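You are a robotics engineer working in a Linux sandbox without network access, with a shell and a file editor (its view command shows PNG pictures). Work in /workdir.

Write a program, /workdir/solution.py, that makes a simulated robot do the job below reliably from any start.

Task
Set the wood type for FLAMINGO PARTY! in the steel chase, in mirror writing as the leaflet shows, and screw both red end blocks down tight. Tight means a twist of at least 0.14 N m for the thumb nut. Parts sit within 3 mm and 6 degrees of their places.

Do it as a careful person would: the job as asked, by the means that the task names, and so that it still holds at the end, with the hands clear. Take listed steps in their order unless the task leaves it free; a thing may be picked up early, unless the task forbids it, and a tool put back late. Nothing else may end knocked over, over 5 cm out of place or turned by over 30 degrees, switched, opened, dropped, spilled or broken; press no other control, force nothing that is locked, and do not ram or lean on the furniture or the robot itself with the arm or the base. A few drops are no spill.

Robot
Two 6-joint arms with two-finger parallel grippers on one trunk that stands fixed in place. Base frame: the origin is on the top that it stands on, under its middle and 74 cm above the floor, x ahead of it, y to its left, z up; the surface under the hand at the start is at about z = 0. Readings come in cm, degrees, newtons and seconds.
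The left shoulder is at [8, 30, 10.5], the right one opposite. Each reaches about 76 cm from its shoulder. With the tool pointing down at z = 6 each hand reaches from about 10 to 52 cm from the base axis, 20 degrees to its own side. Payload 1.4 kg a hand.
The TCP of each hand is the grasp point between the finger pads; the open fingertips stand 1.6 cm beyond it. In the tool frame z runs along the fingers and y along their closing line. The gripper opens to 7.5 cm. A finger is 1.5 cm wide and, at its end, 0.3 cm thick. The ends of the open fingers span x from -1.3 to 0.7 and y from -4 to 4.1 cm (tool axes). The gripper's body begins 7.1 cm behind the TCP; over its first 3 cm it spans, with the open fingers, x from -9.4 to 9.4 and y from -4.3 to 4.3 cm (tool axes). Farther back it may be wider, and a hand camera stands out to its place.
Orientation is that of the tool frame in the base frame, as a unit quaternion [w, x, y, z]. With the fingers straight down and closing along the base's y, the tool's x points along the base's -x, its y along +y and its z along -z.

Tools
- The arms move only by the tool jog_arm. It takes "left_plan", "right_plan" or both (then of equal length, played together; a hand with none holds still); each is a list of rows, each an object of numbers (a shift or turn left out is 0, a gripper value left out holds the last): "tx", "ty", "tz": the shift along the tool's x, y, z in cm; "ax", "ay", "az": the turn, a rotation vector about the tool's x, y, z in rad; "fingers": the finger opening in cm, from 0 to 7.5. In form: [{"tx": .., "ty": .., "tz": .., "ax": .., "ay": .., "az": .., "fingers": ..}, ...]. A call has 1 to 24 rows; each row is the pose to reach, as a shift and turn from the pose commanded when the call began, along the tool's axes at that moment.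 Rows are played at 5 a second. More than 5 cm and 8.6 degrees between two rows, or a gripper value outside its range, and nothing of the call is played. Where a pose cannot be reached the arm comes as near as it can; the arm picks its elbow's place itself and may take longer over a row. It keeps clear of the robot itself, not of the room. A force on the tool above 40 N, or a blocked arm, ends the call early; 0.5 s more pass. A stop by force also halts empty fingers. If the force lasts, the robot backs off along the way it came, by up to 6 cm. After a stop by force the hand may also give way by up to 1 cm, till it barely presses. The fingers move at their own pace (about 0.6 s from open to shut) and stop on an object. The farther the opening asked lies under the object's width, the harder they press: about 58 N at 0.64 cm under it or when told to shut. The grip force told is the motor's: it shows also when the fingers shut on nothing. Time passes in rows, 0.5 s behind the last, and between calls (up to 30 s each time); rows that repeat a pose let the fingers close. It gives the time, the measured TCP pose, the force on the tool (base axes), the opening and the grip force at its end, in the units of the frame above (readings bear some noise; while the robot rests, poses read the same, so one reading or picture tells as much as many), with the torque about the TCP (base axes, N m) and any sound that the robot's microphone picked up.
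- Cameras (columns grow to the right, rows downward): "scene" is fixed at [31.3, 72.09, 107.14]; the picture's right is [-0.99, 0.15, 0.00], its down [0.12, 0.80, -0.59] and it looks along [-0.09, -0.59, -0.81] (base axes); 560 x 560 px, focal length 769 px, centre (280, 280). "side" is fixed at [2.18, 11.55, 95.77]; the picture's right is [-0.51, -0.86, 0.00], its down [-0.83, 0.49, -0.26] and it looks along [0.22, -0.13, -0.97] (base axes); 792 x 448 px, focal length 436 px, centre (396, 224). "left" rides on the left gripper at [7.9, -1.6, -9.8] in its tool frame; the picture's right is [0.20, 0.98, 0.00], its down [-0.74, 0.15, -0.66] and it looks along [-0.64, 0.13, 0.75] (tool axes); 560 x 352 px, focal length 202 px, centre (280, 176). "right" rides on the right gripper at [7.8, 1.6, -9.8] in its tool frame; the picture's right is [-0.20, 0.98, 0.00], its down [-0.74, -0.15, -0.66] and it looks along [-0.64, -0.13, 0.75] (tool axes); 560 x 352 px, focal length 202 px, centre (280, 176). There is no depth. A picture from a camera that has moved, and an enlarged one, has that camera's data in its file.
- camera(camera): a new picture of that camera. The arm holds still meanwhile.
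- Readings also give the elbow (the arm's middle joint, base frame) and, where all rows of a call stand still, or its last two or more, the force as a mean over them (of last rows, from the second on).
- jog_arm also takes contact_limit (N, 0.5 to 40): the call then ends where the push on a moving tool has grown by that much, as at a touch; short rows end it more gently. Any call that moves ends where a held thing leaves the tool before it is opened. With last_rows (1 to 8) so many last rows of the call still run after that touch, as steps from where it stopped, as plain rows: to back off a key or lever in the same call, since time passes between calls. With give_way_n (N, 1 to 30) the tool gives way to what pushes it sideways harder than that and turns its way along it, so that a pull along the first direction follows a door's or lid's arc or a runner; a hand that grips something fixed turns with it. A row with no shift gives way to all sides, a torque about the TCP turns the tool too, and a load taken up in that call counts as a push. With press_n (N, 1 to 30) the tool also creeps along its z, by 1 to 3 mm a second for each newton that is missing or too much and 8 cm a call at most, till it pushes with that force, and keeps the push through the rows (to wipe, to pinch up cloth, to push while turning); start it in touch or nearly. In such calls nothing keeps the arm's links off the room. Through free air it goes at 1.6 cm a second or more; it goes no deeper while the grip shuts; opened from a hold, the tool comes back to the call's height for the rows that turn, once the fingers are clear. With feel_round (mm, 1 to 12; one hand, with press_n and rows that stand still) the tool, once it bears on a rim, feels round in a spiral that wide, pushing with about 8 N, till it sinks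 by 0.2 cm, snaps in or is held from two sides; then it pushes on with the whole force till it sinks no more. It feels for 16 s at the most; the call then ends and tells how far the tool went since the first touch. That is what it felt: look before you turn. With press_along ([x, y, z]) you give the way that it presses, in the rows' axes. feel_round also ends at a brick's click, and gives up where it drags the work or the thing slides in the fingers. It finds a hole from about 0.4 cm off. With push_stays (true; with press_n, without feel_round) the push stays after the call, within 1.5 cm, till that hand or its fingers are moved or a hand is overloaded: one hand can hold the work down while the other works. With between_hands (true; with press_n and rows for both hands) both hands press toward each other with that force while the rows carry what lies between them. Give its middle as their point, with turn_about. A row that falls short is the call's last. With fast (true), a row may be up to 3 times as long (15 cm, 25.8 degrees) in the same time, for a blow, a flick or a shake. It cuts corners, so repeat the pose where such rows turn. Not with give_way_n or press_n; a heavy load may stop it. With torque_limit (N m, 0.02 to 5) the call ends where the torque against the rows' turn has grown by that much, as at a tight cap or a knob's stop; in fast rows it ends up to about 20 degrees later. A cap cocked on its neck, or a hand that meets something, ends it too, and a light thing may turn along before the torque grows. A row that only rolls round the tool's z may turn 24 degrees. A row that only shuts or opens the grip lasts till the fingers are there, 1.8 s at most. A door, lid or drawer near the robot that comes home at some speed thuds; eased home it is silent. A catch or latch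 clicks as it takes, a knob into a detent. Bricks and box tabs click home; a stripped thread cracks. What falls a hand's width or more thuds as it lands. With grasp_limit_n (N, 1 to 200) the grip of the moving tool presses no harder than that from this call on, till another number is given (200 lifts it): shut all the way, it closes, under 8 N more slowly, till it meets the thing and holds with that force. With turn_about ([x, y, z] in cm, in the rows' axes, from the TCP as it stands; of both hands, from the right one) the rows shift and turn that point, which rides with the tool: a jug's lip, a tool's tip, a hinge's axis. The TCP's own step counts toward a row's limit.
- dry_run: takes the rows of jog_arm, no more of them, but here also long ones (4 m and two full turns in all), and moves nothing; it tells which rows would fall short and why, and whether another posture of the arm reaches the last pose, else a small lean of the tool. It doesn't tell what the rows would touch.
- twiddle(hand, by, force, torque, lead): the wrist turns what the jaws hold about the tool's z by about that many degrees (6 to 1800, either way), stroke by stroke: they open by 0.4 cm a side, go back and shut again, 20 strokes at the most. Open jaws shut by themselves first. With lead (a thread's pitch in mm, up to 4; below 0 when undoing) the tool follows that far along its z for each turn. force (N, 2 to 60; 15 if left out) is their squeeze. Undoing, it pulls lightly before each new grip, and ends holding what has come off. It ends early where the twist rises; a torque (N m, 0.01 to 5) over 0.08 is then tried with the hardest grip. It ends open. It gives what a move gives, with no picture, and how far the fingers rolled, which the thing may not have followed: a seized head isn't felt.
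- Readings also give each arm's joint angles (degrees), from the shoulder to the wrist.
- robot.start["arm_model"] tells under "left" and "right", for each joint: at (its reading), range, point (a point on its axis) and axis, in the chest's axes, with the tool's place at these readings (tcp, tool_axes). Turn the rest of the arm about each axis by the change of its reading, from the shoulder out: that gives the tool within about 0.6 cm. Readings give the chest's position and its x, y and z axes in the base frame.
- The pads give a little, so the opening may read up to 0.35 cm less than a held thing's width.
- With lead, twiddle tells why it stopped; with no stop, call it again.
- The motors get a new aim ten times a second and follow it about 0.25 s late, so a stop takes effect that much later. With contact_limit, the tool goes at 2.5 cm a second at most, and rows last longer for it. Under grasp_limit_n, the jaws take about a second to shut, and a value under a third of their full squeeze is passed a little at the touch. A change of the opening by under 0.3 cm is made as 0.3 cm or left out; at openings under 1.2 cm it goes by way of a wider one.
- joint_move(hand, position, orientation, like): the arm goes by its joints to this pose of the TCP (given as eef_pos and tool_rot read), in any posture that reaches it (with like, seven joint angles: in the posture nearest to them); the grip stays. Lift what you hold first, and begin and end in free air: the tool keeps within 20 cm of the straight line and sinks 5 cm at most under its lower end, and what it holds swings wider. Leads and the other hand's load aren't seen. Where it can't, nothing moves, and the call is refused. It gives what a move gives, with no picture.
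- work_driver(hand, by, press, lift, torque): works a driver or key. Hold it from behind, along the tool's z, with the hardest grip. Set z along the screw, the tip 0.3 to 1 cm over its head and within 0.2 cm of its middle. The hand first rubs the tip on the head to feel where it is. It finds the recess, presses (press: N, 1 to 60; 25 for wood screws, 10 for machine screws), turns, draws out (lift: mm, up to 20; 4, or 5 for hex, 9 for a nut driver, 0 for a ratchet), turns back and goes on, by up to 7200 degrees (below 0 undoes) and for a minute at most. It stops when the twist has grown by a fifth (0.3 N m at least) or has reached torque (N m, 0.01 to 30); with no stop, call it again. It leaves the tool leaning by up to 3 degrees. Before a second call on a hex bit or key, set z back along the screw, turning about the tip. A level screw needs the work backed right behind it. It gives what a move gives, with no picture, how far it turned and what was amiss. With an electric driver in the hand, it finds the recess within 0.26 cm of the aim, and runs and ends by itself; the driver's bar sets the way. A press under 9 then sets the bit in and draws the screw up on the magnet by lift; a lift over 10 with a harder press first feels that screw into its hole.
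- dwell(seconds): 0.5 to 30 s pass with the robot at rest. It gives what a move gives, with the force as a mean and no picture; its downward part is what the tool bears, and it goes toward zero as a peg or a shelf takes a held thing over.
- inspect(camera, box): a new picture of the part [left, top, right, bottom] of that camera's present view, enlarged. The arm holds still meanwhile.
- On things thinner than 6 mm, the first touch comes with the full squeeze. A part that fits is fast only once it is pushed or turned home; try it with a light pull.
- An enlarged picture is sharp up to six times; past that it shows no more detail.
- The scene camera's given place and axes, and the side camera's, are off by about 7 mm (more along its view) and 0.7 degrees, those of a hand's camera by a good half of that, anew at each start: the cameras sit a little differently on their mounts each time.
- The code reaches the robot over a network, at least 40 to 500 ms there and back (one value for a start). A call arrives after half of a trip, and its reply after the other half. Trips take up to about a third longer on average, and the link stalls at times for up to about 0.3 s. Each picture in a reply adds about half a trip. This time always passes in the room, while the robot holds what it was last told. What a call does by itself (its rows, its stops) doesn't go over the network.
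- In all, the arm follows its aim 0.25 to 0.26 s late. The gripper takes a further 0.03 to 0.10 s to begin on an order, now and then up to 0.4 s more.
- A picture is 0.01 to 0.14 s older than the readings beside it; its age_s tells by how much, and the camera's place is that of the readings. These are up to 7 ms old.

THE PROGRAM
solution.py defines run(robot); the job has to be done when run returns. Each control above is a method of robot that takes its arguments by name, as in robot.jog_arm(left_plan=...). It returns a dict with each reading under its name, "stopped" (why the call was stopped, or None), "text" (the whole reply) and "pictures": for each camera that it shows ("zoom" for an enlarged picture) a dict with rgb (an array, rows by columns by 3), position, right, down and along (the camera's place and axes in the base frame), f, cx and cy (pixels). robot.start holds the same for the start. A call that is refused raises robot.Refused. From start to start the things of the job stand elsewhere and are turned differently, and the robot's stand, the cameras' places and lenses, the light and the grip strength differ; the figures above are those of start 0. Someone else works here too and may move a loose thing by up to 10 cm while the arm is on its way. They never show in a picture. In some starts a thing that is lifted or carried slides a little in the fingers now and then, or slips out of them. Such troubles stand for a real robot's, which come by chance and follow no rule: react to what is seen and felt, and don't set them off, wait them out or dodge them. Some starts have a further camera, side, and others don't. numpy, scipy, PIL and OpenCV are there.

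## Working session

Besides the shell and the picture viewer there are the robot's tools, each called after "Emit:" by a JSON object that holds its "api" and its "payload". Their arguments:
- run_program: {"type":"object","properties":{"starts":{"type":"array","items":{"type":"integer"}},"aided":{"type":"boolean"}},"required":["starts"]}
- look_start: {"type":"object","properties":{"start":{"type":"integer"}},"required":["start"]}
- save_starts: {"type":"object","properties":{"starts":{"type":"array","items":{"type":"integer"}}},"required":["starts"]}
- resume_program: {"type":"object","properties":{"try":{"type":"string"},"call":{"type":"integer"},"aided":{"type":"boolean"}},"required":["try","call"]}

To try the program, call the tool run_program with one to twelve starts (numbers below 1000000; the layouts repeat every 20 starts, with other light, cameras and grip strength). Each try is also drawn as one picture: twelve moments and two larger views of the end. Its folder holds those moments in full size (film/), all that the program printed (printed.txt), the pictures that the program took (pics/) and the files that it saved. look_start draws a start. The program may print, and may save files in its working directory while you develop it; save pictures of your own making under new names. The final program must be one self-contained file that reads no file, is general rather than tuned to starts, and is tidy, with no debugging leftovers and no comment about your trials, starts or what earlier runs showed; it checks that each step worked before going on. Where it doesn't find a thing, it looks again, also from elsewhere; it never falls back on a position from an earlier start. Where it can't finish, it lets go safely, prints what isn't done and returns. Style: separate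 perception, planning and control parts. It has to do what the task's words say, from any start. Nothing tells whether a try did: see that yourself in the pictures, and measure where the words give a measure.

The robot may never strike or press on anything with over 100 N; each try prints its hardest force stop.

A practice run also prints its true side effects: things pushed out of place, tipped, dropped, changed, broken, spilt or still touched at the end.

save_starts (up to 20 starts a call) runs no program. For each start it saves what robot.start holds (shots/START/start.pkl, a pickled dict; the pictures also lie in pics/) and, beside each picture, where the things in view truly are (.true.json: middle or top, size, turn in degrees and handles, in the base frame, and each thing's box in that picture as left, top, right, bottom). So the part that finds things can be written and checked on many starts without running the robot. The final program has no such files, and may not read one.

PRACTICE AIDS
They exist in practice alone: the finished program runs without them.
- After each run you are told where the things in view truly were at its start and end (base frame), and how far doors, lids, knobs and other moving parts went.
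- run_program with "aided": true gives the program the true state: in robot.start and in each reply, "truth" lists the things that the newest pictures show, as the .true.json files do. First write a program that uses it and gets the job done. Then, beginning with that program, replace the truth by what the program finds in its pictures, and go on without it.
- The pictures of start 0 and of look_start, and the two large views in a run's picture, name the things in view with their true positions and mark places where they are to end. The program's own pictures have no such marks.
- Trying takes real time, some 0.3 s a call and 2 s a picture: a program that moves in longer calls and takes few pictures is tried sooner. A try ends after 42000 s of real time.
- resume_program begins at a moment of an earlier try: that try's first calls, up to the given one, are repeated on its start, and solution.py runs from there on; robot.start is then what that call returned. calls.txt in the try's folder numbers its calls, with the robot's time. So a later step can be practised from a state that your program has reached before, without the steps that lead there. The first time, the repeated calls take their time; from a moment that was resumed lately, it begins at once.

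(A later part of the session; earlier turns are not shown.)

```bash
cd /workdir/dev; wc -l src/*.py; cat build.sh; cat src/p0.py
```

```text
   421 src/p0.py
   728 src/p1.py
   162 src/p2.py
   344 src/p3.py
   304 src/p4.py
   177 src/p5.py
   386 src/p6.py
  2522 total
#!/bin/bash
# build.sh [experiment.py] | build.sh final
cd /workdir/dev
if [ "$1" = final ]; then cat src/p*.py > ../solution.py; else cat src/p*.py harness.py $1 > ../solution.py; fi
python -m py_compile ../solution.py && wc -l ../solution.py
"""Sets FLAMINGO PARTY! in mirror writing in the steel chase and locks both rows up.

Lengths are in cm, angles in degrees unless a name says otherwise, and a pose is a 4x4 matrix.
The world frame is that of the cutting mat (origin in the middle of its top, axes as the robot's),
because the mat's grid tells each camera exactly where it is.

Parts of this file: geometry, the things of the job, perception, arm models, planning, control
and the job itself.
"""
import re
from contextlib import suppress
from copy import copy
from dataclasses import dataclass, field, replace
from functools import cached_property
from itertools import islice, product

import cv2
import numpy as np
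from scipy.spatial.transform import Rotation

# ======================================================================================
# Geometry
# ======================================================================================

X, Y, Z = np.eye(3)


def frame(rotation=None, position=(0, 0, 0)):
    pose = np.eye(4)
    if rotation is not None:
        pose[:3, :3] = rotation
    pose[:3, 3] = position
    return pose


def shift(x=0.0, y=0.0, z=0.0):
    return frame(position=(x, y, z))


def exp6(step):
    """The pose for a shift (cm) followed in the list by a rotation vector (rad)."""
    return frame(Rotation.from_rotvec(step[3:]).as_matrix(), step[:3])


def log6(pose):
    return np.r_[pose[:3, 3], Rotation.from_matrix(pose[:3, :3]).as_rotvec()]


def turn(axis, degrees, about=(0, 0, 0)):
    rotation = Rotation.from_rotvec(np.radians(degrees) * np.asarray(axis, float)).as_matrix()
    return frame(rotation, about - rotation @ about)


def flat(x, y, z=0.0, yaw=0.0):
    return shift(x, y, z) @ turn(Z, yaw)


def inv(pose):
    return frame(pose[:3, :3].T, -pose[:3, :3].T @ pose[:3, 3])


def apply(pose, points):
    return np.asarray(points, float) @ pose[:3, :3].T + pose[:3, 3]


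def skew(v):
    return np.array([[0, -v[2], v[1]], [v[2], 0, -v[0]], [-v[1], v[0], 0]])


def adjoint(pose):
    rotation = pose[:3, :3]
    return np.block([[rotation, skew(pose[:3, 3]) @ rotation], [np.zeros((3, 3)), rotation]])


def yaw_of(pose):
    return np.degrees(np.arctan2(pose[1, 0] - pose[0, 1], pose[0, 0] + pose[1, 1]))


def tilt_of(pose):
    return np.degrees(np.arccos(np.clip(pose[2, 2], -1, 1)))


def angle_between(a, b):
    return np.degrees(np.linalg.norm(log6(inv(a) @ b)[3:]))


def distance(a, b):
    return np.linalg.norm(a[:3, 3] - b[:3, 3])


def is_near(a, b, cm, degrees):
    return distance(a, b) < cm and angle_between(a, b) < degrees


def wrap(degrees):
    return (degrees + 180) % 360 - 180


def unit(v):
    return v / np.maximum(np.linalg.norm(v, axis=-1, keepdims=True), 1e-9)


def ramp(value, zero, one):
    return np.clip((value - zero) / (one - zero), 0, 1)


def nearest_face(pose):
    """The quarter turn that lays a box on the face that is lowest in this pose."""
    quarters = [turn(X, 90 * k) for k in range(4)] + [turn(Y, 90), turn(Y, -90)]
    return max(quarters, key=lambda quarter: pose[2, :3] @ quarter[2, :3])


def spread(cm, degrees):
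    """Six standard deviations of a pose; each argument is one number or three."""
    return np.r_[np.broadcast_to(cm, 3), np.radians(np.broadcast_to(degrees, 3))]


# ======================================================================================
# The things of the job
# ======================================================================================

MAT_HALF = np.array([15.0, 33.0])
MAT_THICKNESS = 0.6
GRID_PITCH = 2
WORK_AREA = np.array([[-27.0, -52.0], [16.8, 37.0]])   # mat and table, short of leaflet and tray

CHASE_HALF = np.array([5.0, 10.37])
CHASE_TOP = 1.27
CHASE_FLOOR = 0.42
ROW_X = (2.7, -2.7)
ROW_START = -9.41
STUD_Y, STUD_TOP = 8.31, 2.28

TYPE_LENGTH, TYPE_BODY, TYPE_HEIGHT = 2.6, 2.0, 2.29
END_PLATE, END_HEIGHT, END_FRONT, END_STEP, END_BACK = 0.9, 1.9, -3.4, -2.1, 1.1
NUT_RADIUS, NUT_HEIGHT = 0.95, 1.0
NUT_START = 1.83        # how low a nut sinks on its stud before the thread takes it

# The rows as the leaflet shows them from above, the far one first, each from its closed end on.
ROWS = (('F', 'L', 'A', 'M', 'I', 'N', 'G', 'O'),
        ('flamingo', 'P', 'A', 'R', 'T', 'Y', '!', 'balloon'))

# Width of each block, and the outlines of its raised face in 0.1 mm (x: up the letter, y: left).
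TYPE_FACES = {
    'F': (1.58, '104,-62 104,62 72,62 72,-30 5,-30 5,59 -27,59 -27,-30 -104,-30 -104,-62'),
    'L': (1.60, '104,-63 104,-30 -71,-30 -71,62 -104,62 -104,-63'),
    'A': (2.00, '104,20 -104,81 -104,50 -51,34 -51,-34 -104,-50 -104,-81 104,-20'
                ' | 68,0 -18,-24 -18,24'),
    'M': (2.07, '104,86 -104,86 -104,56 60,56 -104,12 -104,-12 60,-56 -104,-56 -104,-86 104,-86'
                ' 104,-41 -50,0 104,41'),
    'I': (1.21, '104,17 -104,17 -104,-17 104,-17'),
    'N': (1.81, '104,74 -104,74 -104,33 55,-42 -104,-42 -104,-74 104,-74 104,-32 -55,43 104,43'),
    'G': (1.99, '104,25 92,54 70,72 56,76 45,46 62,34 73,14 70,-20 51,-40 32,-46 -21,-47 -51,-36'
                ' -67,-19 -72,-4 -71,25 -56,51 -25,51 -25,11 6,11 6,82 -64,83 -88,58 -97,38'
                ' -102,9 -101,-16 -91,-41 -68,-64 -44,-74 -10,-80 20,-80 53,-74 77,-60 99,-30'
                ' 104,-10'),
    'O': (2.02, '104,12 94,43 74,65 40,79 0,84 -40,79 -74,65 -94,43 -104,12 -104,-12 -94,-43'
                ' -74,-65 -40,-79 0,-84 40,-79 74,-65 94,-43 104,-12'
                ' | 73,10 63,30 44,44 16,51 -16,51 -44,44 -63,30 -73,10 -73,-10 -63,-30 -44,-44'
                ' -16,-51 16,-51 44,-44 63,-30 73,-10'),
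    'P': (1.73, '96,43 79,61 55,70 26,71 -3,63 -16,52 -29,29 -30,-36 -104,-36 -104,-69 104,-69'
                ' 104,16 | 66,26 71,12 71,-36 4,-36 3,11 11,26 25,35 53,34'),
    'R': (1.90, '92,50 79,62 63,69 26,69 0,58 -11,46 -17,33 -104,76 -104,40 -25,-1 -25,-45'
                ' -104,-45 -104,-78 104,-78 104,13 101,33'
                ' | 64,29 72,11 71,-45 9,-45 9,11 14,24 23,31 45,36'),
    'T': (1.79, '104,72 71,72 71,17 -104,17 -104,-17 71,-17 71,-72 104,-72'),
    'Y': (1.89, '104,77 -16,17 -104,17 -104,-17 -16,-17 104,-77 104,-42 20,0 104,42'),
    '!': (1.21, '-66,15 -104,15 -104,-15 -66,-15 | 104,15 -40,12 -40,-12 104,-15'),
    'flamingo': (2.05, '109,41 101,60 90,67 77,65 86,54 81,35 66,35 44,50 23,52 8,42 -9,35 -28,12'
                       ' -109,12 -109,1 -31,1 -31,-7 -109,-9 -109,-22 -31,-22 -18,-46 -19,-67'
                       ' 4,-53 16,-42 30,-11 32,8 28,32 40,31 52,22 67,16 101,17 109,26'),
    'balloon': (1.66, '114,-9 113,11 102,32 81,47 58,53 30,50 15,44 -1,31 -13,9 -35,16 -55,13'
                      ' -77,-5 -94,-3 -106,7 -112,6 -106,-3 -86,-14 -73,-11 -47,9 -36,9 -14,-1'
                      ' -6,-24 6,-38 16,-45 40,-53 65,-52 86,-44 104,-29'),
}
SAME_UPSIDE_DOWN = ('I', 'N', 'O')


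@dataclass(eq=False)
class Prism:
    outlines: list
    bottom: float
    top: float
    is_mark: bool = False   # a raised face or a hole, as against the body

    @cached_property
    def corners(self):
        """All corners of the bottom, and those of the top."""
        plan = np.vstack(self.outlines)
        return np.array([np.c_[plan, np.full(len(plan), z)] for z in (self.bottom, self.top)])

    @cached_property
    def spans(self):
        """Which of the corners belong to each outline."""
        ends = np.cumsum([len(outline) for outline in self.outlines])
        return [slice(end - len(outline), end) for end, outline in zip(ends, self.outlines)]


@dataclass(eq=False)
class Shape:
    """A kind of part. Its frame lies in its underside, with x across the row."""
    name: str
    body: str               # colour classes
    mark: str
    prisms: list

    @cached_property
    def corners(self):
        return np.vstack([corners for prism in self.prisms for corners in prism.corners])

    @cached_property
    def low(self):
        return self.corners.min(0)

    @cached_property
    def high(self):
        return self.corners.max(0)

    @cached_property
    def middle(self):
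        return (self.low + self.high) / 2

    @cached_property
    def radius(self):
        return np.linalg.norm(self.high - self.low) / 2

    @property
    def width(self):
        return self.high[1] - self.low[1]

    @cached_property
    def when_seated(self):
        """What shows of it in a row: the walls hide its foot, and a stud fills its hole."""
        sunk = 0 if self is NUT else CHASE_TOP - CHASE_FLOOR
        return replace(self, prisms=[replace(prism, bottom=max(prism.bottom, sunk))
                                     for prism in self.prisms if prism.top > prism.bottom])

    @cached_property
    def edges(self):
        """Points along all edges, and the edges' directions there."""
        lines = []
        for prism in self.prisms:
            for corners in prism.corners[:1 + (prism.top > prism.bottom)]:
                for span in prism.spans:
                    lines += zip(corners[span], np.roll(corners[span], 1, 0))
            if prism.corners.shape[1] == 4 and not prism.is_mark:
                lines += zip(*prism.corners)
        return along_lines(lines, 0.12)


def along_lines(lines, step):
    points, directions = [], []
    for a, b in lines:
        count = max(1, round(np.linalg.norm(b - a) / step))
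        points.append(a + np.outer((np.arange(count) + 0.5) / count, b - a))
        directions.append(np.tile(unit(b - a), (count, 1)))
    return np.vstack(points), np.vstack(directions)


def rectangle(half_x, y0, y1):
    return np.array([[-half_x, y0], [half_x, y0], [half_x, y1], [-half_x, y1]])


def circle(radius, corners=32):
    angles = np.arange(corners) * 2 * np.pi / corners
    return radius * np.c_[np.cos(angles), np.sin(angles)]


def type_block(name, width, face):
    outlines = [np.array([pair.split(',') for pair in text.split()], float) / 100
                for text in face.split('|')]
    return Shape(name, 'wood', 'ink', [
        Prism([rectangle(TYPE_LENGTH / 2, -width / 2, width / 2)], 0, TYPE_BODY),
        Prism(outlines, TYPE_BODY, TYPE_HEIGHT, is_mark=True)])


TYPE = {name: type_block(name, *face) for name, face in TYPE_FACES.items()}
END_BLOCK = Shape('end block', 'red', 'hole', [
    Prism([rectangle(TYPE_LENGTH / 2, END_STEP, END_BACK)], 0, END_PLATE),
    Prism([circle(0.35, 20)], END_PLATE, END_PLATE, is_mark=True),
    Prism([rectangle(TYPE_LENGTH / 2, END_FRONT, END_STEP)], 0, END_HEIGHT)])
NUT = Shape('thumb nut', 'brass', 'hole', [Prism([circle(NUT_RADIUS)], 0, NUT_HEIGHT)])
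STUD = Shape('stud', 'brass', 'brass', [Prism([circle(0.33, 8)], 0, STUD_TOP - CHASE_FLOOR)])
SHAPES_BY_COLOUR = {'wood': list(TYPE.values()), 'red': [END_BLOCK], 'brass': [NUT]}
LOOKALIKES = (TYPE['I'], TYPE['!'])
GOOD_FIT = 0.72
SEATED_FIT = {'wood': 0.55, 'red': 0.3, 'brass': 0.5}   # lower, as a seated part is partly hidden


@dataclass(eq=False)
class Part:
    shape: Shape
    pose: np.ndarray
    quality: float = 1.0    # how well the picture bore it out, up to 1
    evidence: float = 0.0   # area of the picture that it explains (cm2)
    certain: bool = True    # whether it was seen well enough to rule other kinds out

    @property
    def centre(self):
        return apply(self.pose, self.shape.middle)

    @property
    def is_upright(self):
        return tilt_of(self.pose) < 45

    def may_be(self, shape):
        alike = shape in LOOKALIKES and self.shape in LOOKALIKES if self.is_upright else shape.body == self.shape.body
        return self.quality > GOOD_FIT and (self.shape is shape or alike and not self.certain)


@dataclass
class Bench:
    """What is known to lie where."""
    chase: np.ndarray = None
    loose: list = field(default_factory=list)
    seated: list = field(default_factory=list)    # (shape, pose in the chase's frame)

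    def fixed(self):
        """The studs and the seated parts."""
        studs = [(STUD, shift(x, STUD_Y, CHASE_FLOOR)) for x in ROW_X if self.chase is not None]
        return [Part(shape, self.chase @ pose) for shape, pose in studs + self.seated]

    def parts(self):
        return self.loose + self.fixed()

    def wanted(self, shape):
        """How many parts of this kind are still outside the chase."""
        stock = 2 if shape in (END_BLOCK, NUT) else sum(row.count(shape.name) for row in ROWS)
        return stock - sum(kind is shape for kind, _ in self.seated)

    def of_kind(self, shape):
        return [part for part in self.loose if part.may_be(shape)]

    def missing(self, colour, point):
        """The kinds of that colour that aren't all accounted for, leaving what is at a point aside."""
        known = [part.shape for part in self.loose
                 if part.quality > GOOD_FIT and np.linalg.norm(part.centre[:2] - point[:2]) > 1.5]
        return [shape for shape in SHAPES_BY_COLOUR[colour] if known.count(shape) < self.wanted(shape)]

    def is_on_chase(self, part):
        return self.beside_chase(part.centre) < 0.5

    def strays(self):
        """The loose parts that lie on the chase, from the rows' closed ends on."""
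        parts = [part for part in self.loose
                 if part.quality > GOOD_FIT and self.is_on_chase(part) and self.wanted(part.shape) > 0]
        return sorted(parts, key=lambda part: part.centre @ self.chase[:3, 1])

    def is_astray(self, part):
        """True for a part that has toppled or lies on the chase: one view can't tell its pose."""
        return self.is_on_chase(part) or not part.certain and tilt_of(part.pose) > 10

    def is_doubtful(self, part):
        twins = sum(other.shape is part.shape for other in self.loose)
        return not part.certain or twins > self.wanted(part.shape)

    def note(self, part):
        """Takes in a part that was seen, in place of what was thought to be there."""
        self.loose = [old for old in self.loose if np.linalg.norm(old.centre - part.centre) > 1.1]
        self.loose.append(part)

    def forget(self, part):
        self.loose = [other for other in self.loose if other is not part]

    def book(self, shape, place):
        """Counts a part as seated at that place in the chase."""
        centre = apply(self.chase @ place, shape.middle)
        self.loose = [part for part in self.loose if np.linalg.norm(part.centre - centre) > 2]
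        self.seated.append((shape, place))

    def unbook(self, entry):
        """Counts a seated part as loose again, somewhere about its seat."""
        self.seated = [other for other in self.seated if other is not entry]
        self.loose.append(Part(entry[0], self.chase @ entry[1], certain=False))

    def has_seated(self, shape, seat):
        return any(kind is shape and distance(place, seat) < 2 for kind, place in self.seated)

    def row(self, x):
        """The blocks that are seated in the row at that x, from its closed end on."""
        return [entry for entry in self.seated if abs(entry[1][0, 3] - x) < 1 and entry[0] is not NUT]

    def row_end(self, x):
        """Where the type of the row at that x ends, in the chase's frame."""
        return max((place[1, 3] + shape.width / 2 for shape, place in self.row(x)), default=ROW_START)

    def beside_chase(self, point):
        """How far a point lies outside the chase's outline."""
        if self.chase is None:
            return np.inf
        return (np.abs(apply(inv(self.chase), point)[:2]) - CHASE_HALF).max()

    def floor(self, points):
        """The height of table, mat or chase under each point."""
        heights = np.where((np.abs(points[..., :2]) > MAT_HALF).any(-1), -MAT_THICKNESS, 0.0)
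        if self.chase is None:
            return heights
        local = np.abs(apply(inv(self.chase), points))
        in_row = (np.abs(local[..., 0] - ROW_X[0]) < 1.45) & (local[..., 1] < -ROW_START + 0.1)
        on_chase = (local[..., :2] < CHASE_HALF).all(-1)
        return np.where(on_chase, np.where(in_row, CHASE_FLOOR, CHASE_TOP), heights)

    def rest(self, shape, point, attitude):
        """The pose of a part that rests at a point, and how far the truth may differ from it."""
        centred = shift(point[0], point[1]) @ attitude @ shift(*-shape.middle)
        corners = apply(centred, shape.corners)
        floors = self.floor(corners)
        lifts = floors - corners[:, 2]
        upward = np.abs(attitude[2, :3]) > 0.7
        level = np.abs(attitude[2, :3]).max() > 0.9999
        firm = level and (np.ptp(floors) == 0 or np.median(floors) == floors.max() == 0)
        sink, tilt = (0.02, 0.3) if firm else (0.25, 10)
        return shift(z=lifts.max()) @ centred, spread(np.where(upward, sink, 1), np.where(upward, 20, tilt))

    def fallen(self, shape, pose):
        """The part as it will lie after it was let go at that pose."""
        face = nearest_face(pose)
        attitude = turn(Z, yaw_of(pose @ inv(face))) @ face
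        return Part(shape, self.rest(shape, apply(pose, shape.middle), attitude)[0], certain=tilt_of(pose) < 10)
```

```bash
cd /workdir/dev; cat src/p3.py
```

```text
# ======================================================================================
# Planning: grasps, stopovers and viewpoints
# ======================================================================================

CARRY_HEIGHT = 3.5      # underside of a carried part: above set type and studs
ENTRY_TILT = 8          # a block enters its row with one edge first
NUT_OPENING = 2.8
ENTRY_GAP = 0.55        # and this far from its neighbour
HOLD_SLACK = 0.25       # how much worse than planned a hold may turn out
LEANS = (-40, 45)       # how far the fingers can be swung towards the hand's camera, and away from it
GRIP_Y = {END_BLOCK: (END_FRONT + END_STEP) / 2}    # other parts are taken by their middle
FINGERS_DOWN = frame(np.diag([-1.0, 1.0, -1.0]))
HAND_POINTS = np.array([(x, y, z) for outline, ys in (
    (((-9.4, -7.1), (-5, -7.1), (-0.5, -7.1)), np.linspace(-5, 5, 7)),                  # rail
    (((7.0, -10.4), (8.5, -8.9), (9.3, -9.7), (10.1, -10.5)), np.linspace(-3, 3, 5)),   # camera
    (((-13, -14), (-13, -20), (-8, -27)), (-3.5, 3.5)))                                 # wrist
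    for x, z in outline for y in ys])


def seats_in_order():
    """Each part's kind and pose in the chase, in the order of the leaflet's steps."""
    steps = []
    for x, row in zip(ROW_X, ROWS):
        y = ROW_START
        for name in row:
            steps.append((TYPE[name], shift(x, y + TYPE[name].width / 2, CHASE_FLOOR)))
            y += TYPE[name].width
    steps += [(END_BLOCK, shift(x, STUD_Y, CHASE_FLOOR)) for x in ROW_X]
    return steps + [(NUT, shift(x, STUD_Y, CHASE_FLOOR + END_PLATE)) for x in ROW_X]


def finger_points(opening):
    """Points on both fingers. A finger widens upwards on the side away from the camera."""
    return np.array([(x, sign * (opening / 2 + thickness), FINGER_REACH - up)
                     for up in np.r_[np.arange(0, 2.9, 0.2), np.arange(3.4, 8.7, 0.65)]
                     for x in np.linspace(-0.6 - up, 0.65, min(3 + round(2 * up), 8))
                     for thickness in (0, 0.3 + 0.3 * up) for sign in (-1, 1)])


SHUT_ON_TYPE = finger_points(TYPE_LENGTH)


def reaching(point, heading, lean=0.0):
    """The tool's pose with its fingertips at a point, swung away from its camera by lean."""
    return flat(*point, heading) @ FINGERS_DOWN @ turn(Y, -lean) @ shift(z=-FINGER_REACH)


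def overhang(shape, hold):
    """How far the fingers stand out past a held block's leading face, where a neighbour would be."""
    fingers = apply(inv(hold), SHUT_ON_TYPE)
    return shape.low[1] - fingers[fingers[:, 2] < TYPE_BODY + 0.1, 1].min(initial=9)


def holds(part):
    """Ways to hold a part: its pose in the tool, and a cost."""
    return ((upright_holds(part.shape) if part.is_upright else [])
            + (fallen_holds(part) if tilt_of(part.pose) > 10 else []))


def upright_holds(shape):
    if shape is NUT:
        return [(inv(reaching((0, 0, 0.35 + 0.009 * abs(lean)), heading, lean)), abs(lean) / 10)
                for heading in range(-180, 180, 20) for lean in (LEANS[0], -30, 0, 15, 30, 42)]
    found = []
    headings = (-90, 90) if shape is END_BLOCK else (-90, 90, 0, 180)
    for lean, heading in product((LEANS[0], -33, -25, -12, 0, 10, 20, 30, 40), headings):
        tips = np.array([0, GRIP_Y.get(shape, 0), (1.05 if shape is END_BLOCK else 1.2) + 0.005 * abs(lean)])
        if lean < -30:      # close to an arm's foot, only a skewed hold may be left; the pads square it
            found += [(inv(reaching(tips, heading + skewed, lean) @ shift(x=-0.3)), 4) for skewed in (-14, 14)]
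        if heading % 180 == 0:
            found.append((inv(reaching(tips, heading, lean)), 2 + abs(lean) / 15))
            continue
        excess = overhang(shape, inv(reaching(tips, heading, lean))) + 0.15
        back = excess if 0 < excess < shape.width / 2 + 0.1 else 0
        found.append((inv(reaching(tips + Y * back, heading, lean)), abs(lean - (20 if heading < 0 else 5)) / 15))
    return found


def fallen_holds(part):
    """Holds across each axis that lies about level; the more one can right the part, the cheaper."""
    shape, found = part.shape, []
    core = np.array([0, GRIP_Y.get(shape, 0), min(shape.prisms[0].top / 2 + 0.1, shape.middle[2])])
    for axis, sign in product(np.eye(3), (1, -1)):
        closing = sign * part.pose[:3, :3] @ axis
        if abs(closing[2]) > 0.6:
            continue
        down = way_down(closing)
        grip = frame(np.c_[np.cross(closing, down), closing, down],
                     apply(part.pose, np.where(axis, shape.middle, core)))
        for lean, depth in product((LEANS[0], -25, -12, 0, 15, 30, LEANS[1]), (0.3, 0.05, -0.2, -0.5)):
            hold = inv(grip @ shift(z=depth) @ turn(Y, -lean) @ shift(z=-FINGER_REACH)) @ part.pose
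            left_over = max(tilt_of(levelled(top_first(hold, shape))) - 15, 0)
            found.append((hold, 2 + left_over / 4 + abs(lean) / 40 - 3 * depth))
    return found


def way_down(closing):
    """The steepest way for fingers that close along this line to come down around a part."""
    return unit(closing * closing[2] - Z)


def top_first(hold, shape):
    """A nut is the same both ways up, so its face that is nearer to the hand counts as its top."""
    return hold @ turn(X, 180, shape.middle) if shape is NUT and hold[2, 2] > 0 else hold


def span_of(shape, hold):
    """How wide a held part is between the pads."""
    return np.ptp(apply(hold, shape.corners)[:, 1])


def levelled(hold):
    """The attitude in which to set a held part down: upright if the hand can lean far enough."""
    options = []
    for up in (*hold[:3, :3].T, *-hold[:3, :3].T):
        if abs(up[1]) < 0.7:
            wanted = np.degrees(np.arctan2(-up[0], -up[2]))
            lean = np.clip(wanted, *LEANS)
            options.append((abs(wanted - lean) - 22 * up @ hold[:3, 2], lean))
    attitude = frame((reaching((0, 0, 0), 0, min(options)[1]) @ hold)[:3, :3])
    return turn(Z, -yaw_of(attitude)) @ attitude


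def squared(hold, shape):
    """A hold as it is once the pads have shut: the part centred and square between them."""
    if shape is NUT and abs(hold[1, 2]) < 0.7:
        aside = np.cross(Y, hold[:3, 2])
        level = frame(np.c_[unit(aside), Y, np.cross(unit(aside), Y)])
    else:
        closing = hold[:3, np.argmax(np.abs(hold[1, :3]))]
        level = exp6(np.r_[0, 0, 0, np.cross(closing * np.sign(closing[1]), Y)]) @ frame(hold[:3, :3])
    grip = apply(inv(hold), Z * 1.2)
    pose = frame(position=Z * 1.2) @ level @ shift(*-grip)
    return shift(y=-apply(pose, shape.middle)[1]) @ pose


def lifted(tool, shape, hold):
    """The tool's pose straight above this one, with a held part high enough to be carried."""
    return shift(z=CARRY_HEIGHT - apply(tool @ hold, shape.corners)[:, 2].min()) @ tool


def room_clearance(points):
    """How far each point is from the leaflet's stand, the tray and the wall."""
    x, y, z = np.moveaxis(points, -1, 0)
    leaflet = np.maximum(0.82 * (WORK_AREA[1, 0] - x) + 0.57 * (z + MAT_THICKNESS), np.abs(y + 3.5) - 23)
    tray = np.maximum.reduce([WORK_AREA[1, 1] - y, z - 6, np.abs(x) - 15])
    return np.minimum.reduce([leaflet, tray, y + 57.5])


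def is_clear(tools):
    """For each tool pose, whether the hand's body and wrist stay off the room and the bench."""
    hand = np.einsum('nij,pj->npi', tools[:, :3, :3], HAND_POINTS) + tools[:, None, :3, 3]
    return (room_clearance(hand).min(1) > 0.5) & (hand[..., 2].min(1) > 0.6)


def part_clearance(points, parts):
    """The least distance from these points to those parts, each taken as a few boxes."""
    least = 9.0
    for part in parts:
        if np.linalg.norm(part.centre[:2] - points[0, :2]) < 16:
            local = apply(inv(part.pose), points)
            for prism in part.shape.prisms:
                beyond = np.maximum(prism.corners.min((0, 1)) - local, local - prism.corners.max((0, 1)))
                least = min(least, (np.linalg.norm(beyond.clip(0), axis=1) + beyond.max(1).clip(None, 0)).min())
    return least


@dataclass
class Grasp:
    side: str
    hold: np.ndarray        # the part's pose in the tool
    hover: np.ndarray       # the tool's poses: at carrying height,
    above: np.ndarray       # with the fingertips just over the part,
    tool: np.ndarray        # and around it
    opening: float
    cost: float
    direct: bool            # whether the part can go into its seat like this


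class Planner:
    """Chooses hands and poses from what is known of the bench. It moves nothing."""

    def __init__(self, bench, models):
        self.bench, self.models = bench, models

    def open_seats(self):
        return [entry for entry in seats_in_order() if not self.bench.has_seated(*entry)]

    def feasible(self, side, tools):
        """For each tool pose, whether that arm gets there clear of its limits and the room."""
        tools = np.asarray(tools)
        poses = tools.reshape(-1, 4, 4)
        return (is_clear(poses) & (self.models[side].joints_for(poses)[1] > 2.5)).reshape(tools.shape[:-2])

    def seats(self, shape, seat):
        """The poses in the world that count as this seat."""
        return [self.bench.chase @ seat @ turn(Z, yaw) for yaw in (range(-180, 180, 20) if shape is NUT else [0])]

    def suits(self, shape, hold, slack=0.0):
        """Whether a part held like this can go into its seat without the fingers in the way."""
        tool = inv(hold)
        if shape is NUT:
            return tilt_of(tool @ FINGERS_DOWN) < 32 + 20 * slack
        lowest = apply(tool, SHUT_ON_TYPE)[:, 2].min()
        return (abs(tool[0, 1]) > 0.99 and apply(tool, HAND_POINTS)[:, 2].min() > 3.5 - slack
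                and overhang(shape, hold) < 0.1 + slack
                and CHASE_TOP - CHASE_FLOOR - 0.05 < lowest < shape.high[2] - 0.45 + slack / 2)

    def goals(self, side, shape, all_holds, seat, slack=0.0):
        """For each hold, the poses of the part at which that hand could seat it."""
        found, seats = [[] for _ in all_holds], self.seats(shape, seat)
        trials = [(i, goal) for i, hold in enumerate(all_holds) if self.suits(shape, hold, slack) for goal in seats]
        ways = []
        for i, goal in trials:
            tool = goal @ inv(all_holds[i])
            tilt = turn(self.bench.chase[:3, 1], -ENTRY_TILT * (shape.body == 'wood'), goal[:3, 3])
            ways.append([lifted(tool, shape, all_holds[i]), shift(z=1.2) @ tilt @ tool, tool])
        for (i, goal), works in zip(trials, self.feasible(side, ways).all(1) if ways else []):
            if works:
                found[i].append(goal)
        return found

    def goal(self, side, shape, hold, seat):
        """The best pose at which that hand can seat a held part, or None."""
        return min(self.goals(side, shape, [hold], seat, HOLD_SLACK)[0], default=None,
                   key=lambda goal: self.awkwardness(side, goal @ inv(hold)))

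    def hand_room(self, tool, opening, part=None):
        """How far the hand stays from everything but that part. Its body needs more room."""
        others = [other for other in self.bench.parts() if other is not part]
        least = 9.0
        for points, margin in ((finger_points(opening), 0), (HAND_POINTS, 0.4)):
            points = apply(tool, points)
            above_floor = (points[:, 2] - self.bench.floor(points)).min() - margin - 0.1
            least = min(least, part_clearance(points, others) - margin, room_clearance(points).min(),
                        9 if above_floor > 0 else above_floor)
        return least

    def way_in(self, side, part, hold):
        """The tool's three poses on the way to a grasp. Near its own foot, an arm comes in aslant."""
        tool = part.pose @ inv(hold)
        down = way_down(tool[:3, 1])
        depth = apply(tool, Z * FINGER_REACH) @ down - (apply(part.pose, part.shape.corners) @ down).min()
        above = shift(*-down * (depth + 0.6)) @ tool
        away = tool[:2, 3] - self.models[side].foot
        outwards = shift(*unit(away) * np.clip(15 - np.linalg.norm(away), 0, 3))
        hover = outwards @ lifted(above, part.shape, hold)
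        hover[2, 3] = max(hover[2, 3], above[2, 3] + 1)
        return hover, above, tool

    def grasps(self, part, seat, busy_side=None):
        """All feasible grasps of a loose part, the best first."""
        shape, found = part.shape, []
        options = holds(part)
        for side in SIDES:
            ways = [self.way_in(side, part, hold) for hold, _ in options]
            chosen = np.flatnonzero(self.feasible(side, [way[::2] for way in ways]).all(1))
            all_goals = self.goals(side, shape, [options[i][0] for i in chosen], seat)
            for i, goals in zip(chosen, all_goals):
                (hold, cost), tool = options[i], ways[i][-1]
                span = span_of(shape, hold)
                room, opening = max((min(self.hand_room(tool, span + 2 * gap, part), gap), span + 2 * gap)
                                    for gap in (0.25, 0.45, 0.7))
                if room < 0.05:
                    continue
                cost += 12 * max(0.45 - room, 0) + 0.5 * (side != busy_side) + self.awkwardness(side, tool)
                cost += min((angle_between(goal, part.pose) / 180 for goal in goals), default=5.5)
                found.append(Grasp(side, hold, *ways[i], opening, cost, bool(goals)))
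        return sorted(found, key=lambda grasp: grasp.cost)

    def awkwardness(self, side, tool):
        """A cost for a long reach, for a hand close to its own arm, and for a camera on the far side."""
        foot = self.models[side].foot
        away = tool[:2, 3] - foot
        reach = np.linalg.norm(away)
        nearest = np.linalg.norm(apply(tool, HAND_POINTS)[:, :2] - foot, axis=1).min()
        return (reach / 40 + max(reach - 44, 0) / 2 + 1.5 * max(9.5 - nearest, 0)
                + 0.4 * (1 + unit(away) @ unit(tool[:2, 0])))

    def stopovers(self, side, shape, hold, seat, start):
        """Poses on the mat where that hand can leave a held part for a better grasp, best first."""
        target = apply(self.bench.chase, seat[:3, 3])
        places = []
        for x in np.arange(-12, 11, 2.0):
            for y in np.arange(-30, 31, 2.0):
                point = np.array([x, y, 1.0])
                room = min(part_clearance(point[None], self.bench.loose), self.bench.beside_chase(point)) - shape.radius
                if room > 0.8:
                    way = np.linalg.norm(point[:2] - start[:2]) + 1.5 * np.linalg.norm(point - target)
                    places.append((way + 8 * max(2.2 - room, 0), x, y))
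        ranked = sorted((cost + abs(yaw) / 10, x, y, yaw) for cost, x, y in places for yaw in range(-180, 180, 30))
        attitude = levelled(hold)
        resting = attitude @ shift(*-shape.middle)
        opening = span_of(shape, hold) + 1.4
        resting = shift(z=max(-apply(resting, shape.corners)[:, 2].min(),
                              0.25 - apply(resting @ inv(hold), finger_points(opening))[:, 2].min())) @ resting
        poses = [flat(x, y, 0, yaw) @ resting for _, x, y, yaw in ranked]
        tools = [pose @ inv(hold) for pose in poses]
        works = self.feasible(side, [(tool, lifted(tool, shape, hold)) for tool in tools]).all(1)
        poses = [pose for pose, ok in zip(poses, works) if ok]

        def is_free(pose):
            return self.hand_room(pose @ inv(hold), opening) > 0.3

        def helps(pose):
            """Whether the best grasp from there seats the part, or at least turns it further upright."""
            return any(grasp.direct or tilt_of(levelled(grasp.hold)) < tilt_of(attitude) - 45
                       for grasp in self.grasps(self.bench.fallen(shape, pose), seat)[:1])

        yield from filter(helps, filter(is_free, poses[:20] + poses[20::max(1, len(poses) // 40)]))
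        yield from filter(is_free, poses)

    def stroke(self, tips, busy_side):
        """The hand that best turns a nut with its fingertips there, and its first and last heading."""
        options = []
        for side, model in self.models.items():
            away = tips[:2] - model.foot
            headings = np.degrees(np.arctan2(away[1], away[0])) + np.arange(-100, 101, 5)
            tools = np.array([reaching(tips, heading) for heading in headings])
            works = self.feasible(side, [(tool, shift(z=1.5) @ tool) for tool in tools]).all(1)
            ends = [(heading, min(self.hand_room(tool, NUT_OPENING), 0.4))
                    for heading, tool in zip(headings[works], tools[works])]
            cost = np.linalg.norm(away) + 15 * (side != busy_side)
            options += [(first - last + 400 * room + 100 * last_room - cost, side, first, last)
                        for first, room in ends for last, last_room in ends if 30 <= first - last <= 170]
        return max(options)[1:] if options else None

    def parking(self, side):
        """A pose beyond the mat's end, out of the other arm's way."""
        x, y = self.models[side].foot
        sign = 1 if side == 'left' else -1
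        aside = sign * np.clip(39 - sign * y, 0, 20)
        return reaching((x + np.sqrt(24 ** 2 - aside ** 2), y + aside, 9.5), np.degrees(np.arcsin(aside / 24)))

    def viewpoints(self, side, point):
        """Tool poses from which that hand's camera sees a point of the bench, the best first."""
        away = point[:2] - self.models[side].foot
        bearing = np.degrees(np.arctan2(away[1], away[0]))
        poses = [flat(*point[:2], 0, bearing + swing)
                 @ reaching(((height + 1.6) * -np.tan(np.radians(lean + 15)) + 3.2, 0, height), 0, lean)
                 for swing in (0, -50, 50, -100, 100) for lean in (0, 15, 30, -15) for height in (10, 7)]
        return [pose for pose, ok in zip(poses, self.feasible(side, poses)) if ok]
```

```bash
cd /workdir/dev; cat src/p4.py
```

```text
# ======================================================================================
# Control: one arm, and its camera
# ======================================================================================

class Interrupted(Exception):
    """A step didn't go as planned; looking again and starting it anew may help."""


class GiveUp(Exception):
    """The job can't be taken any further."""


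class Hand:
    """Moves one arm to poses in the world, and makes up for the friction in its joints."""
    FRICTION_LAG = np.array([0.18, 0.56, 0.38, 0.24, 0.22, 0.25])  # degrees
    STIFFNESS = np.array([1.4, 1.4, 1.4, 0.175, 0.175, 0.175])     # N m a degree
    ROLL_FRICTION = 0.04    # N m

    def __init__(self, robot, side, base):
        self.robot, self.side = robot, side
        self.kinematics = Kinematics(robot.start, side)
        self.model = Calibration(self.kinematics, told_pose(robot.start['pictures'][side]), base)
        self.read(robot.start)
        self.aim = self.joints          # the posture last commanded
        self.bias = np.zeros(6)         # what the aim has to lead by, besides friction
        self.aim_known = True
        self.parked = self.is_shut = False

    def read(self, reply):
        w, x, y, z = reply[f'{self.side}_tool_rot']
        told = frame(Rotation.from_quat([x, y, z, w]).as_matrix(), reply[f'{self.side}_eef_pos'])
        coarse = np.array(reply[f'{self.side}_joint angles'], float)[Kinematics.JOINTS]
        self.joints = self.kinematics.inverse(told[None], coarse)[0][0]
        self.width = reply[f'{self.side}_width']
        self.force = np.array(reply[f'{self.side}_wrist_force'])

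    @property
    def pose(self):
        return self.model.tool(self.joints)

    def rows(self, aims, fingers=None):
        steps = [log6(inv(self.kinematics.tool(self.aim)) @ pose)
                 for pose in self.kinematics.tool(np.asarray(aims))]
        for before, step in zip(steps, steps[1:]):
            if np.linalg.norm(step[3:] - before[3:]) > np.pi:     # past half a turn, keep on the same way round
                step[3:] -= 2 * np.pi * unit(step[3:])
        grip = {} if fingers is None else {'fingers': float(np.clip(fingers, 0, 7.5))}
        return [dict(zip(('tx', 'ty', 'tz', 'ax', 'ay', 'az'), map(float, step)), **grip) for step in steps]

    def call(self, aims, fingers=None, **options):
        """One call of the robot. Gives its reply, with 'stopped' set also where it ended far short."""
        self.parked = False
        try:
            reply = self.robot.jog_arm(**{f'{self.side}_plan': self.rows(aims, fingers)}, **options)
        except self.robot.Refused as refusal:
            raise Interrupted(f'a move of the {self.side} arm was refused: {refusal}') from refusal
        self.is_shut = self.is_shut if fingers is None else fingers == 0
        self.read(reply)
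        self.aim, stopped = aims[-1], reply['stopped']
        if any('out of reach' in key for key in reply):
            self.aim_known = False
            if np.abs(self.aim - self.bias - self.joints).max() > 2:
                stopped = stopped or 'out of reach'
        if 'is now the measured one' in (stopped or ''):
            self.aim, self.aim_known = self.joints, True
        elif stopped:       # the robot has moved its aim by itself
            self.aim, self.aim_known = self.joints + self.bias, False
        return {**reply, 'stopped': stopped}

    def regain_aim(self):
        """In free air: names the present posture outright, so that the aim is known again."""
        pose = self.kinematics.tool(self.joints)
        x, y, z, w = Rotation.from_matrix(pose[:3, :3]).as_quat().tolist()
        try:
            reply = self.robot.joint_move(hand=self.side, position=pose[:3, 3].tolist(), orientation=[w, x, y, z],
                                          like=np.insert(self.joints, 2, 0).tolist())
        except self.robot.Refused:
            return
        self.aim, self.aim_known, self.bias = self.joints, True, np.zeros(6)
        self.read(reply)

    def strain(self, posture, force):
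        """How far the joints' aims must lie beyond a posture to push with that force there."""
        tool, twists = self.kinematics.forward(posture)
        force = force @ self.model.base[:3, :3]
        wrench = np.r_[force, np.cross(apply(tool, Z * FINGER_REACH), force)]
        return wrench @ twists / 100 / self.STIFFNESS

    def lead_through(self, postures, strains=0.0):
        """Aims for these postures, in which each joint leads by its friction, a row apart."""
        aims, before = [], self.joints
        last, lead = self.aim, np.clip(self.aim - self.bias - self.joints, -self.FRICTION_LAG, self.FRICTION_LAG)
        for posture, strain in zip(postures, np.broadcast_to(strains, np.shape(postures))):
            moving = np.abs(posture - before) > 0.06
            lead = np.where(moving, self.FRICTION_LAG * np.sign(posture - before), lead)
            before = np.where(moving, posture, before)
            aim = np.clip(posture + lead + strain + self.bias, *(self.kinematics.limits + (0.5, -0.5)).T)
            a, b = self.kinematics.tool(np.array([last, aim]))
            parts = int(np.ceil(max(distance(a, b) / 4.8, angle_between(a, b) / 8.3, 0.1)))
            aims += list(np.linspace(last, aim, parts + 1)[1:])
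            last = aim
        return aims

    def play(self, postures, fingers=None, strains=0.0):
        aims = self.lead_through(postures, strains)
        for first in range(0, len(aims), 24):
            reply = self.call(aims[first:first + 24], fingers)
            if reply['stopped']:
                raise Interrupted(f"the {self.side} arm was stopped: {reply['stopped']}")

    def postures(self, legs):
        """Joint angles along straight legs, each given as its end pose and its number of rows."""
        poses, start = [], self.pose
        for end, count in legs:
            step = log6(inv(start) @ end)
            poses += [start @ exp6(step * share) for share in np.arange(1, count + 1) / count]
            start = end
        postures, room = self.model.joints_for(poses, self.joints)
        if room.min() < -3:
            raise Interrupted(f'the {self.side} arm would meet its limits')
        return postures

    def glide(self, *legs, fingers=None):
        self.play(self.postures(legs), fingers)

    def push(self, *legs):
        """Slides along what the hand touches. Each leg also names the force at its end."""
        postures = self.postures([(end, count) for end, count, _ in legs])
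        forces = [np.zeros(3)]
        for _, count, force in legs:
            forces += list(np.linspace(forces[-1], force, count + 1)[1:])
        self.play(postures, strains=[self.strain(*row) for row in zip(postures, forces[1:])])

    def learn_bias(self):
        """In free air: what the joints trail by beyond their friction will be made up for."""
        lag = self.aim - self.bias - self.joints
        excess = lag - np.clip(lag, -self.FRICTION_LAG, self.FRICTION_LAG)
        self.bias = np.clip(self.bias + 0.5 * excess, -0.8, 0.8)

    def settle(self, goal, tolerance, tries=3):
        """Corrects the aim in free air till the TCP is that near a pose."""
        for _ in range(tries):
            if not is_near(self.pose, goal, tolerance, 1.2):
                self.learn_bias()
                self.glide((goal, 2))

    def descend(self, above, goal):
        """Brings the open fingers down around something. False if they land on top of it."""
        self.settle(above, 0.2)
        self.glide((goal, 3))
        if self.pose[2, 3] > goal[2, 3] + 0.55:
            return False
        self.settle(goal, 0.16)
        return distance(self.pose, goal) < 0.5

    def travel(self, goal, fingers=None):
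        """Swings over to a pose, nowhere lower than on the straight way."""
        if not self.aim_known:
            self.regain_aim()
        (end,), (room,) = self.model.joints_for([goal])
        if room < 0:
            raise Interrupted(f"the {self.side} arm can't get there")
        count = int(max(distance(self.pose, goal) / 3.8, np.abs(end - self.joints).max() / 7.5)) + 1
        shares = np.r_[np.arange(1, count) / count, 1 - 0.35 / count, 1 - 0.08 / count, 1]
        postures = self.joints + np.outer(shares, end - self.joints)
        poses = self.model.tool(postures)
        poses[:, 2, 3] = np.maximum(poses[:, 2, 3], self.pose[2, 3] + shares * (goal[2, 3] - self.pose[2, 3]))
        raised, room = self.model.joints_for(poses)
        usable = (room > 0) & (np.abs(raised - postures).max(1) < 30)
        self.play(np.where(usable[:, None], raised, postures), fingers)
        self.learn_bias()

    def rise(self, height=6.4):
        """Takes the TCP straight up to that height, or as near to it as the arm allows."""
        pose = self.pose
        lifts = np.arange(0.5, height - pose[2, 3] + 0.25, 0.5)
        if len(lifts):
            room = self.model.joints_for([shift(z=lift) @ pose for lift in lifts], self.joints)[1]
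            lift = lifts[room > 0].max(initial=0)
            self.glide((shift(z=min(lift, 0.8)) @ pose, 1), (shift(z=lift) @ pose, 1 + int(lift / 2)))

    def can_reach(self, *poses, margin=0.5):
        """Asks the robot, which knows its own body, whether the arm can take these poses."""
        inwards = shift(*margin * unit(self.model.foot - poses[-1][:2, 3]))
        postures, room = self.model.joints_for([inwards @ pose for pose in poses])
        if room.min() < 0:
            return False
        way = np.linspace(self.joints, postures[0], 7)[1:-1]
        try:
            reply = self.robot.dry_run(**{f'{self.side}_plan': self.rows([*way, *postures])})
        except self.robot.Refused:
            return False
        short = next((value for key, value in reply.items() if 'fall short' in key), '')
        return all(int(row) <= len(way) for row in re.findall(r'\d+', short.split('(')[0]))

    def relax(self):
        """Takes the push off whatever the hand touches."""
        self.call([self.joints + self.bias])

    def grip(self, opening):
        self.call([self.aim, self.aim], opening)

    def has(self, span):
        """Whether the fingers are shut on something that wide."""
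        return -0.45 < self.width - span < 0.2

    def twist(self, degrees, torque):
        """Turns what the fingers hold clockwise. True if that torque was met."""
        start = self.pose
        angles = np.linspace(0, -degrees, 2 + int(abs(degrees) / 7.8))[1:]
        postures = self.postures([(turn(Z, angle, start[:3, 3]) @ start, 1) for angle in angles])
        reply = self.call(self.lead_through(postures)[:24], torque_limit=torque)
        slipping_at = reply[f'{self.side}_torque'][2] - self.ROLL_FRICTION
        return 'torque' in (reply['stopped'] or '') or slipping_at > torque


class Arms:
    """Both hands, of which only one at a time is out over the bench."""

    def __init__(self, hands, planner):
        self.hands, self.planner = hands, planner
        self.busy_side = None

    def use(self, side):
        self.park(but=side)
        return self.hands[side]

    def park(self, but=None):
        self.busy_side = but
        for side, hand in self.hands.items():
            if side != but and not hand.parked:
                hand.rise()
                hand.travel(self.planner.parking(side))
                hand.parked = True
                hand.aim_known = False      # whatever stops the other arm also moves this one's aim


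class Eyes:
    """Takes pictures and works out where they were taken from."""

    def __init__(self, robot, hands, base):
        self.robot, self.hands, self.base = robot, hands, base
        self.gains = {}
        self.camera = self.wide = None
        self.closeups = []

    def look(self, camera):
        """A new wide view. A hand's view also teaches that hand where it truly is."""
        picture = self.robot.camera(camera=camera)['pictures'][camera]
        return self.take_in(camera, picture)

    def take_in(self, camera, picture):
        told = told_pose(picture)
        if camera in self.hands:
            hand = self.hands[camera]
            hand.joints = hand.kinematics.inverse([told @ inv(hand.model.rough_mount)], hand.joints)[0][0]
            pose, covariance = hand.model.expect(hand.joints)
        else:
            pose, covariance = self.base @ told, np.diag(spread(1.5, 1.0) ** 2)
        view = View(picture, pose)
        gain = colour_gain(view)
        view.gain = self.gains[camera] = self.gains.get(camera, 1.0) if gain is None else gain
        locator = CameraLocator(view, covariance)
        view.located = locator.locate()
        if view.located and camera in self.hands:
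            view.located = hand.model.saw_camera_at(hand.joints, view.pose, locator.information)
            view.pose = hand.model.camera(hand.joints)[0]
        self.camera, self.wide, self.closeups = camera, view, []
        return view

    def closeup(self, point, radius, pixels_per_cm):
        """An enlarged view of a point in the last wide view; one taken before may do."""
        for view in self.closeups:
            if view.shows(point, radius) and view.scale(point) > 0.7 * pixels_per_cm:
                return view
        wide = self.wide
        zoom = np.clip(min(pixels_per_cm, wide.size[1] / 2.2 / radius) / wide.scale(point), 1, 6)
        extent = np.ceil(wide.size / zoom)
        corner = np.round(wide.project(point) - extent / 2).clip(0, wide.size - extent)
        box = [int(value) for value in (*corner, *(corner + extent))]
        picture = self.robot.inspect(camera=self.camera, box=box)['pictures']['zoom']
        self.closeups.append(View(picture, wide.pose, wide.gain))
        return self.closeups[-1]

    def check_fingertips(self, hand, sightings):
        """Finds the hand's camera on its mount, by where the last wide view has the fingertips.

        sightings holds, for each finger still wanted, the directions in which its tip was seen
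        before. As something dark behind a tip can mislead, only two that agree count.
        """
        x, beyond_pad, z = FINGERTIP_CORNER
        for sign, earlier in list(sightings.items()):
            corner = np.array([x, sign * (hand.width / 2 + beyond_pad), z])
            view = self.closeup(apply(hand.pose, corner), 2.2, 70)
            pixel = find_fingertip(view, view.project(apply(hand.pose, corner)))
            if pixel is None:
                continue
            direction = (pixel - view.centre) / view.focal
            twin = next((old for old in earlier if np.linalg.norm(old - direction) < 0.008), None)
            if twin is not None and hand.model.saw_fingertip(corner, (twin + direction) / 2):
                del sightings[sign]
            earlier.append(direction)
```

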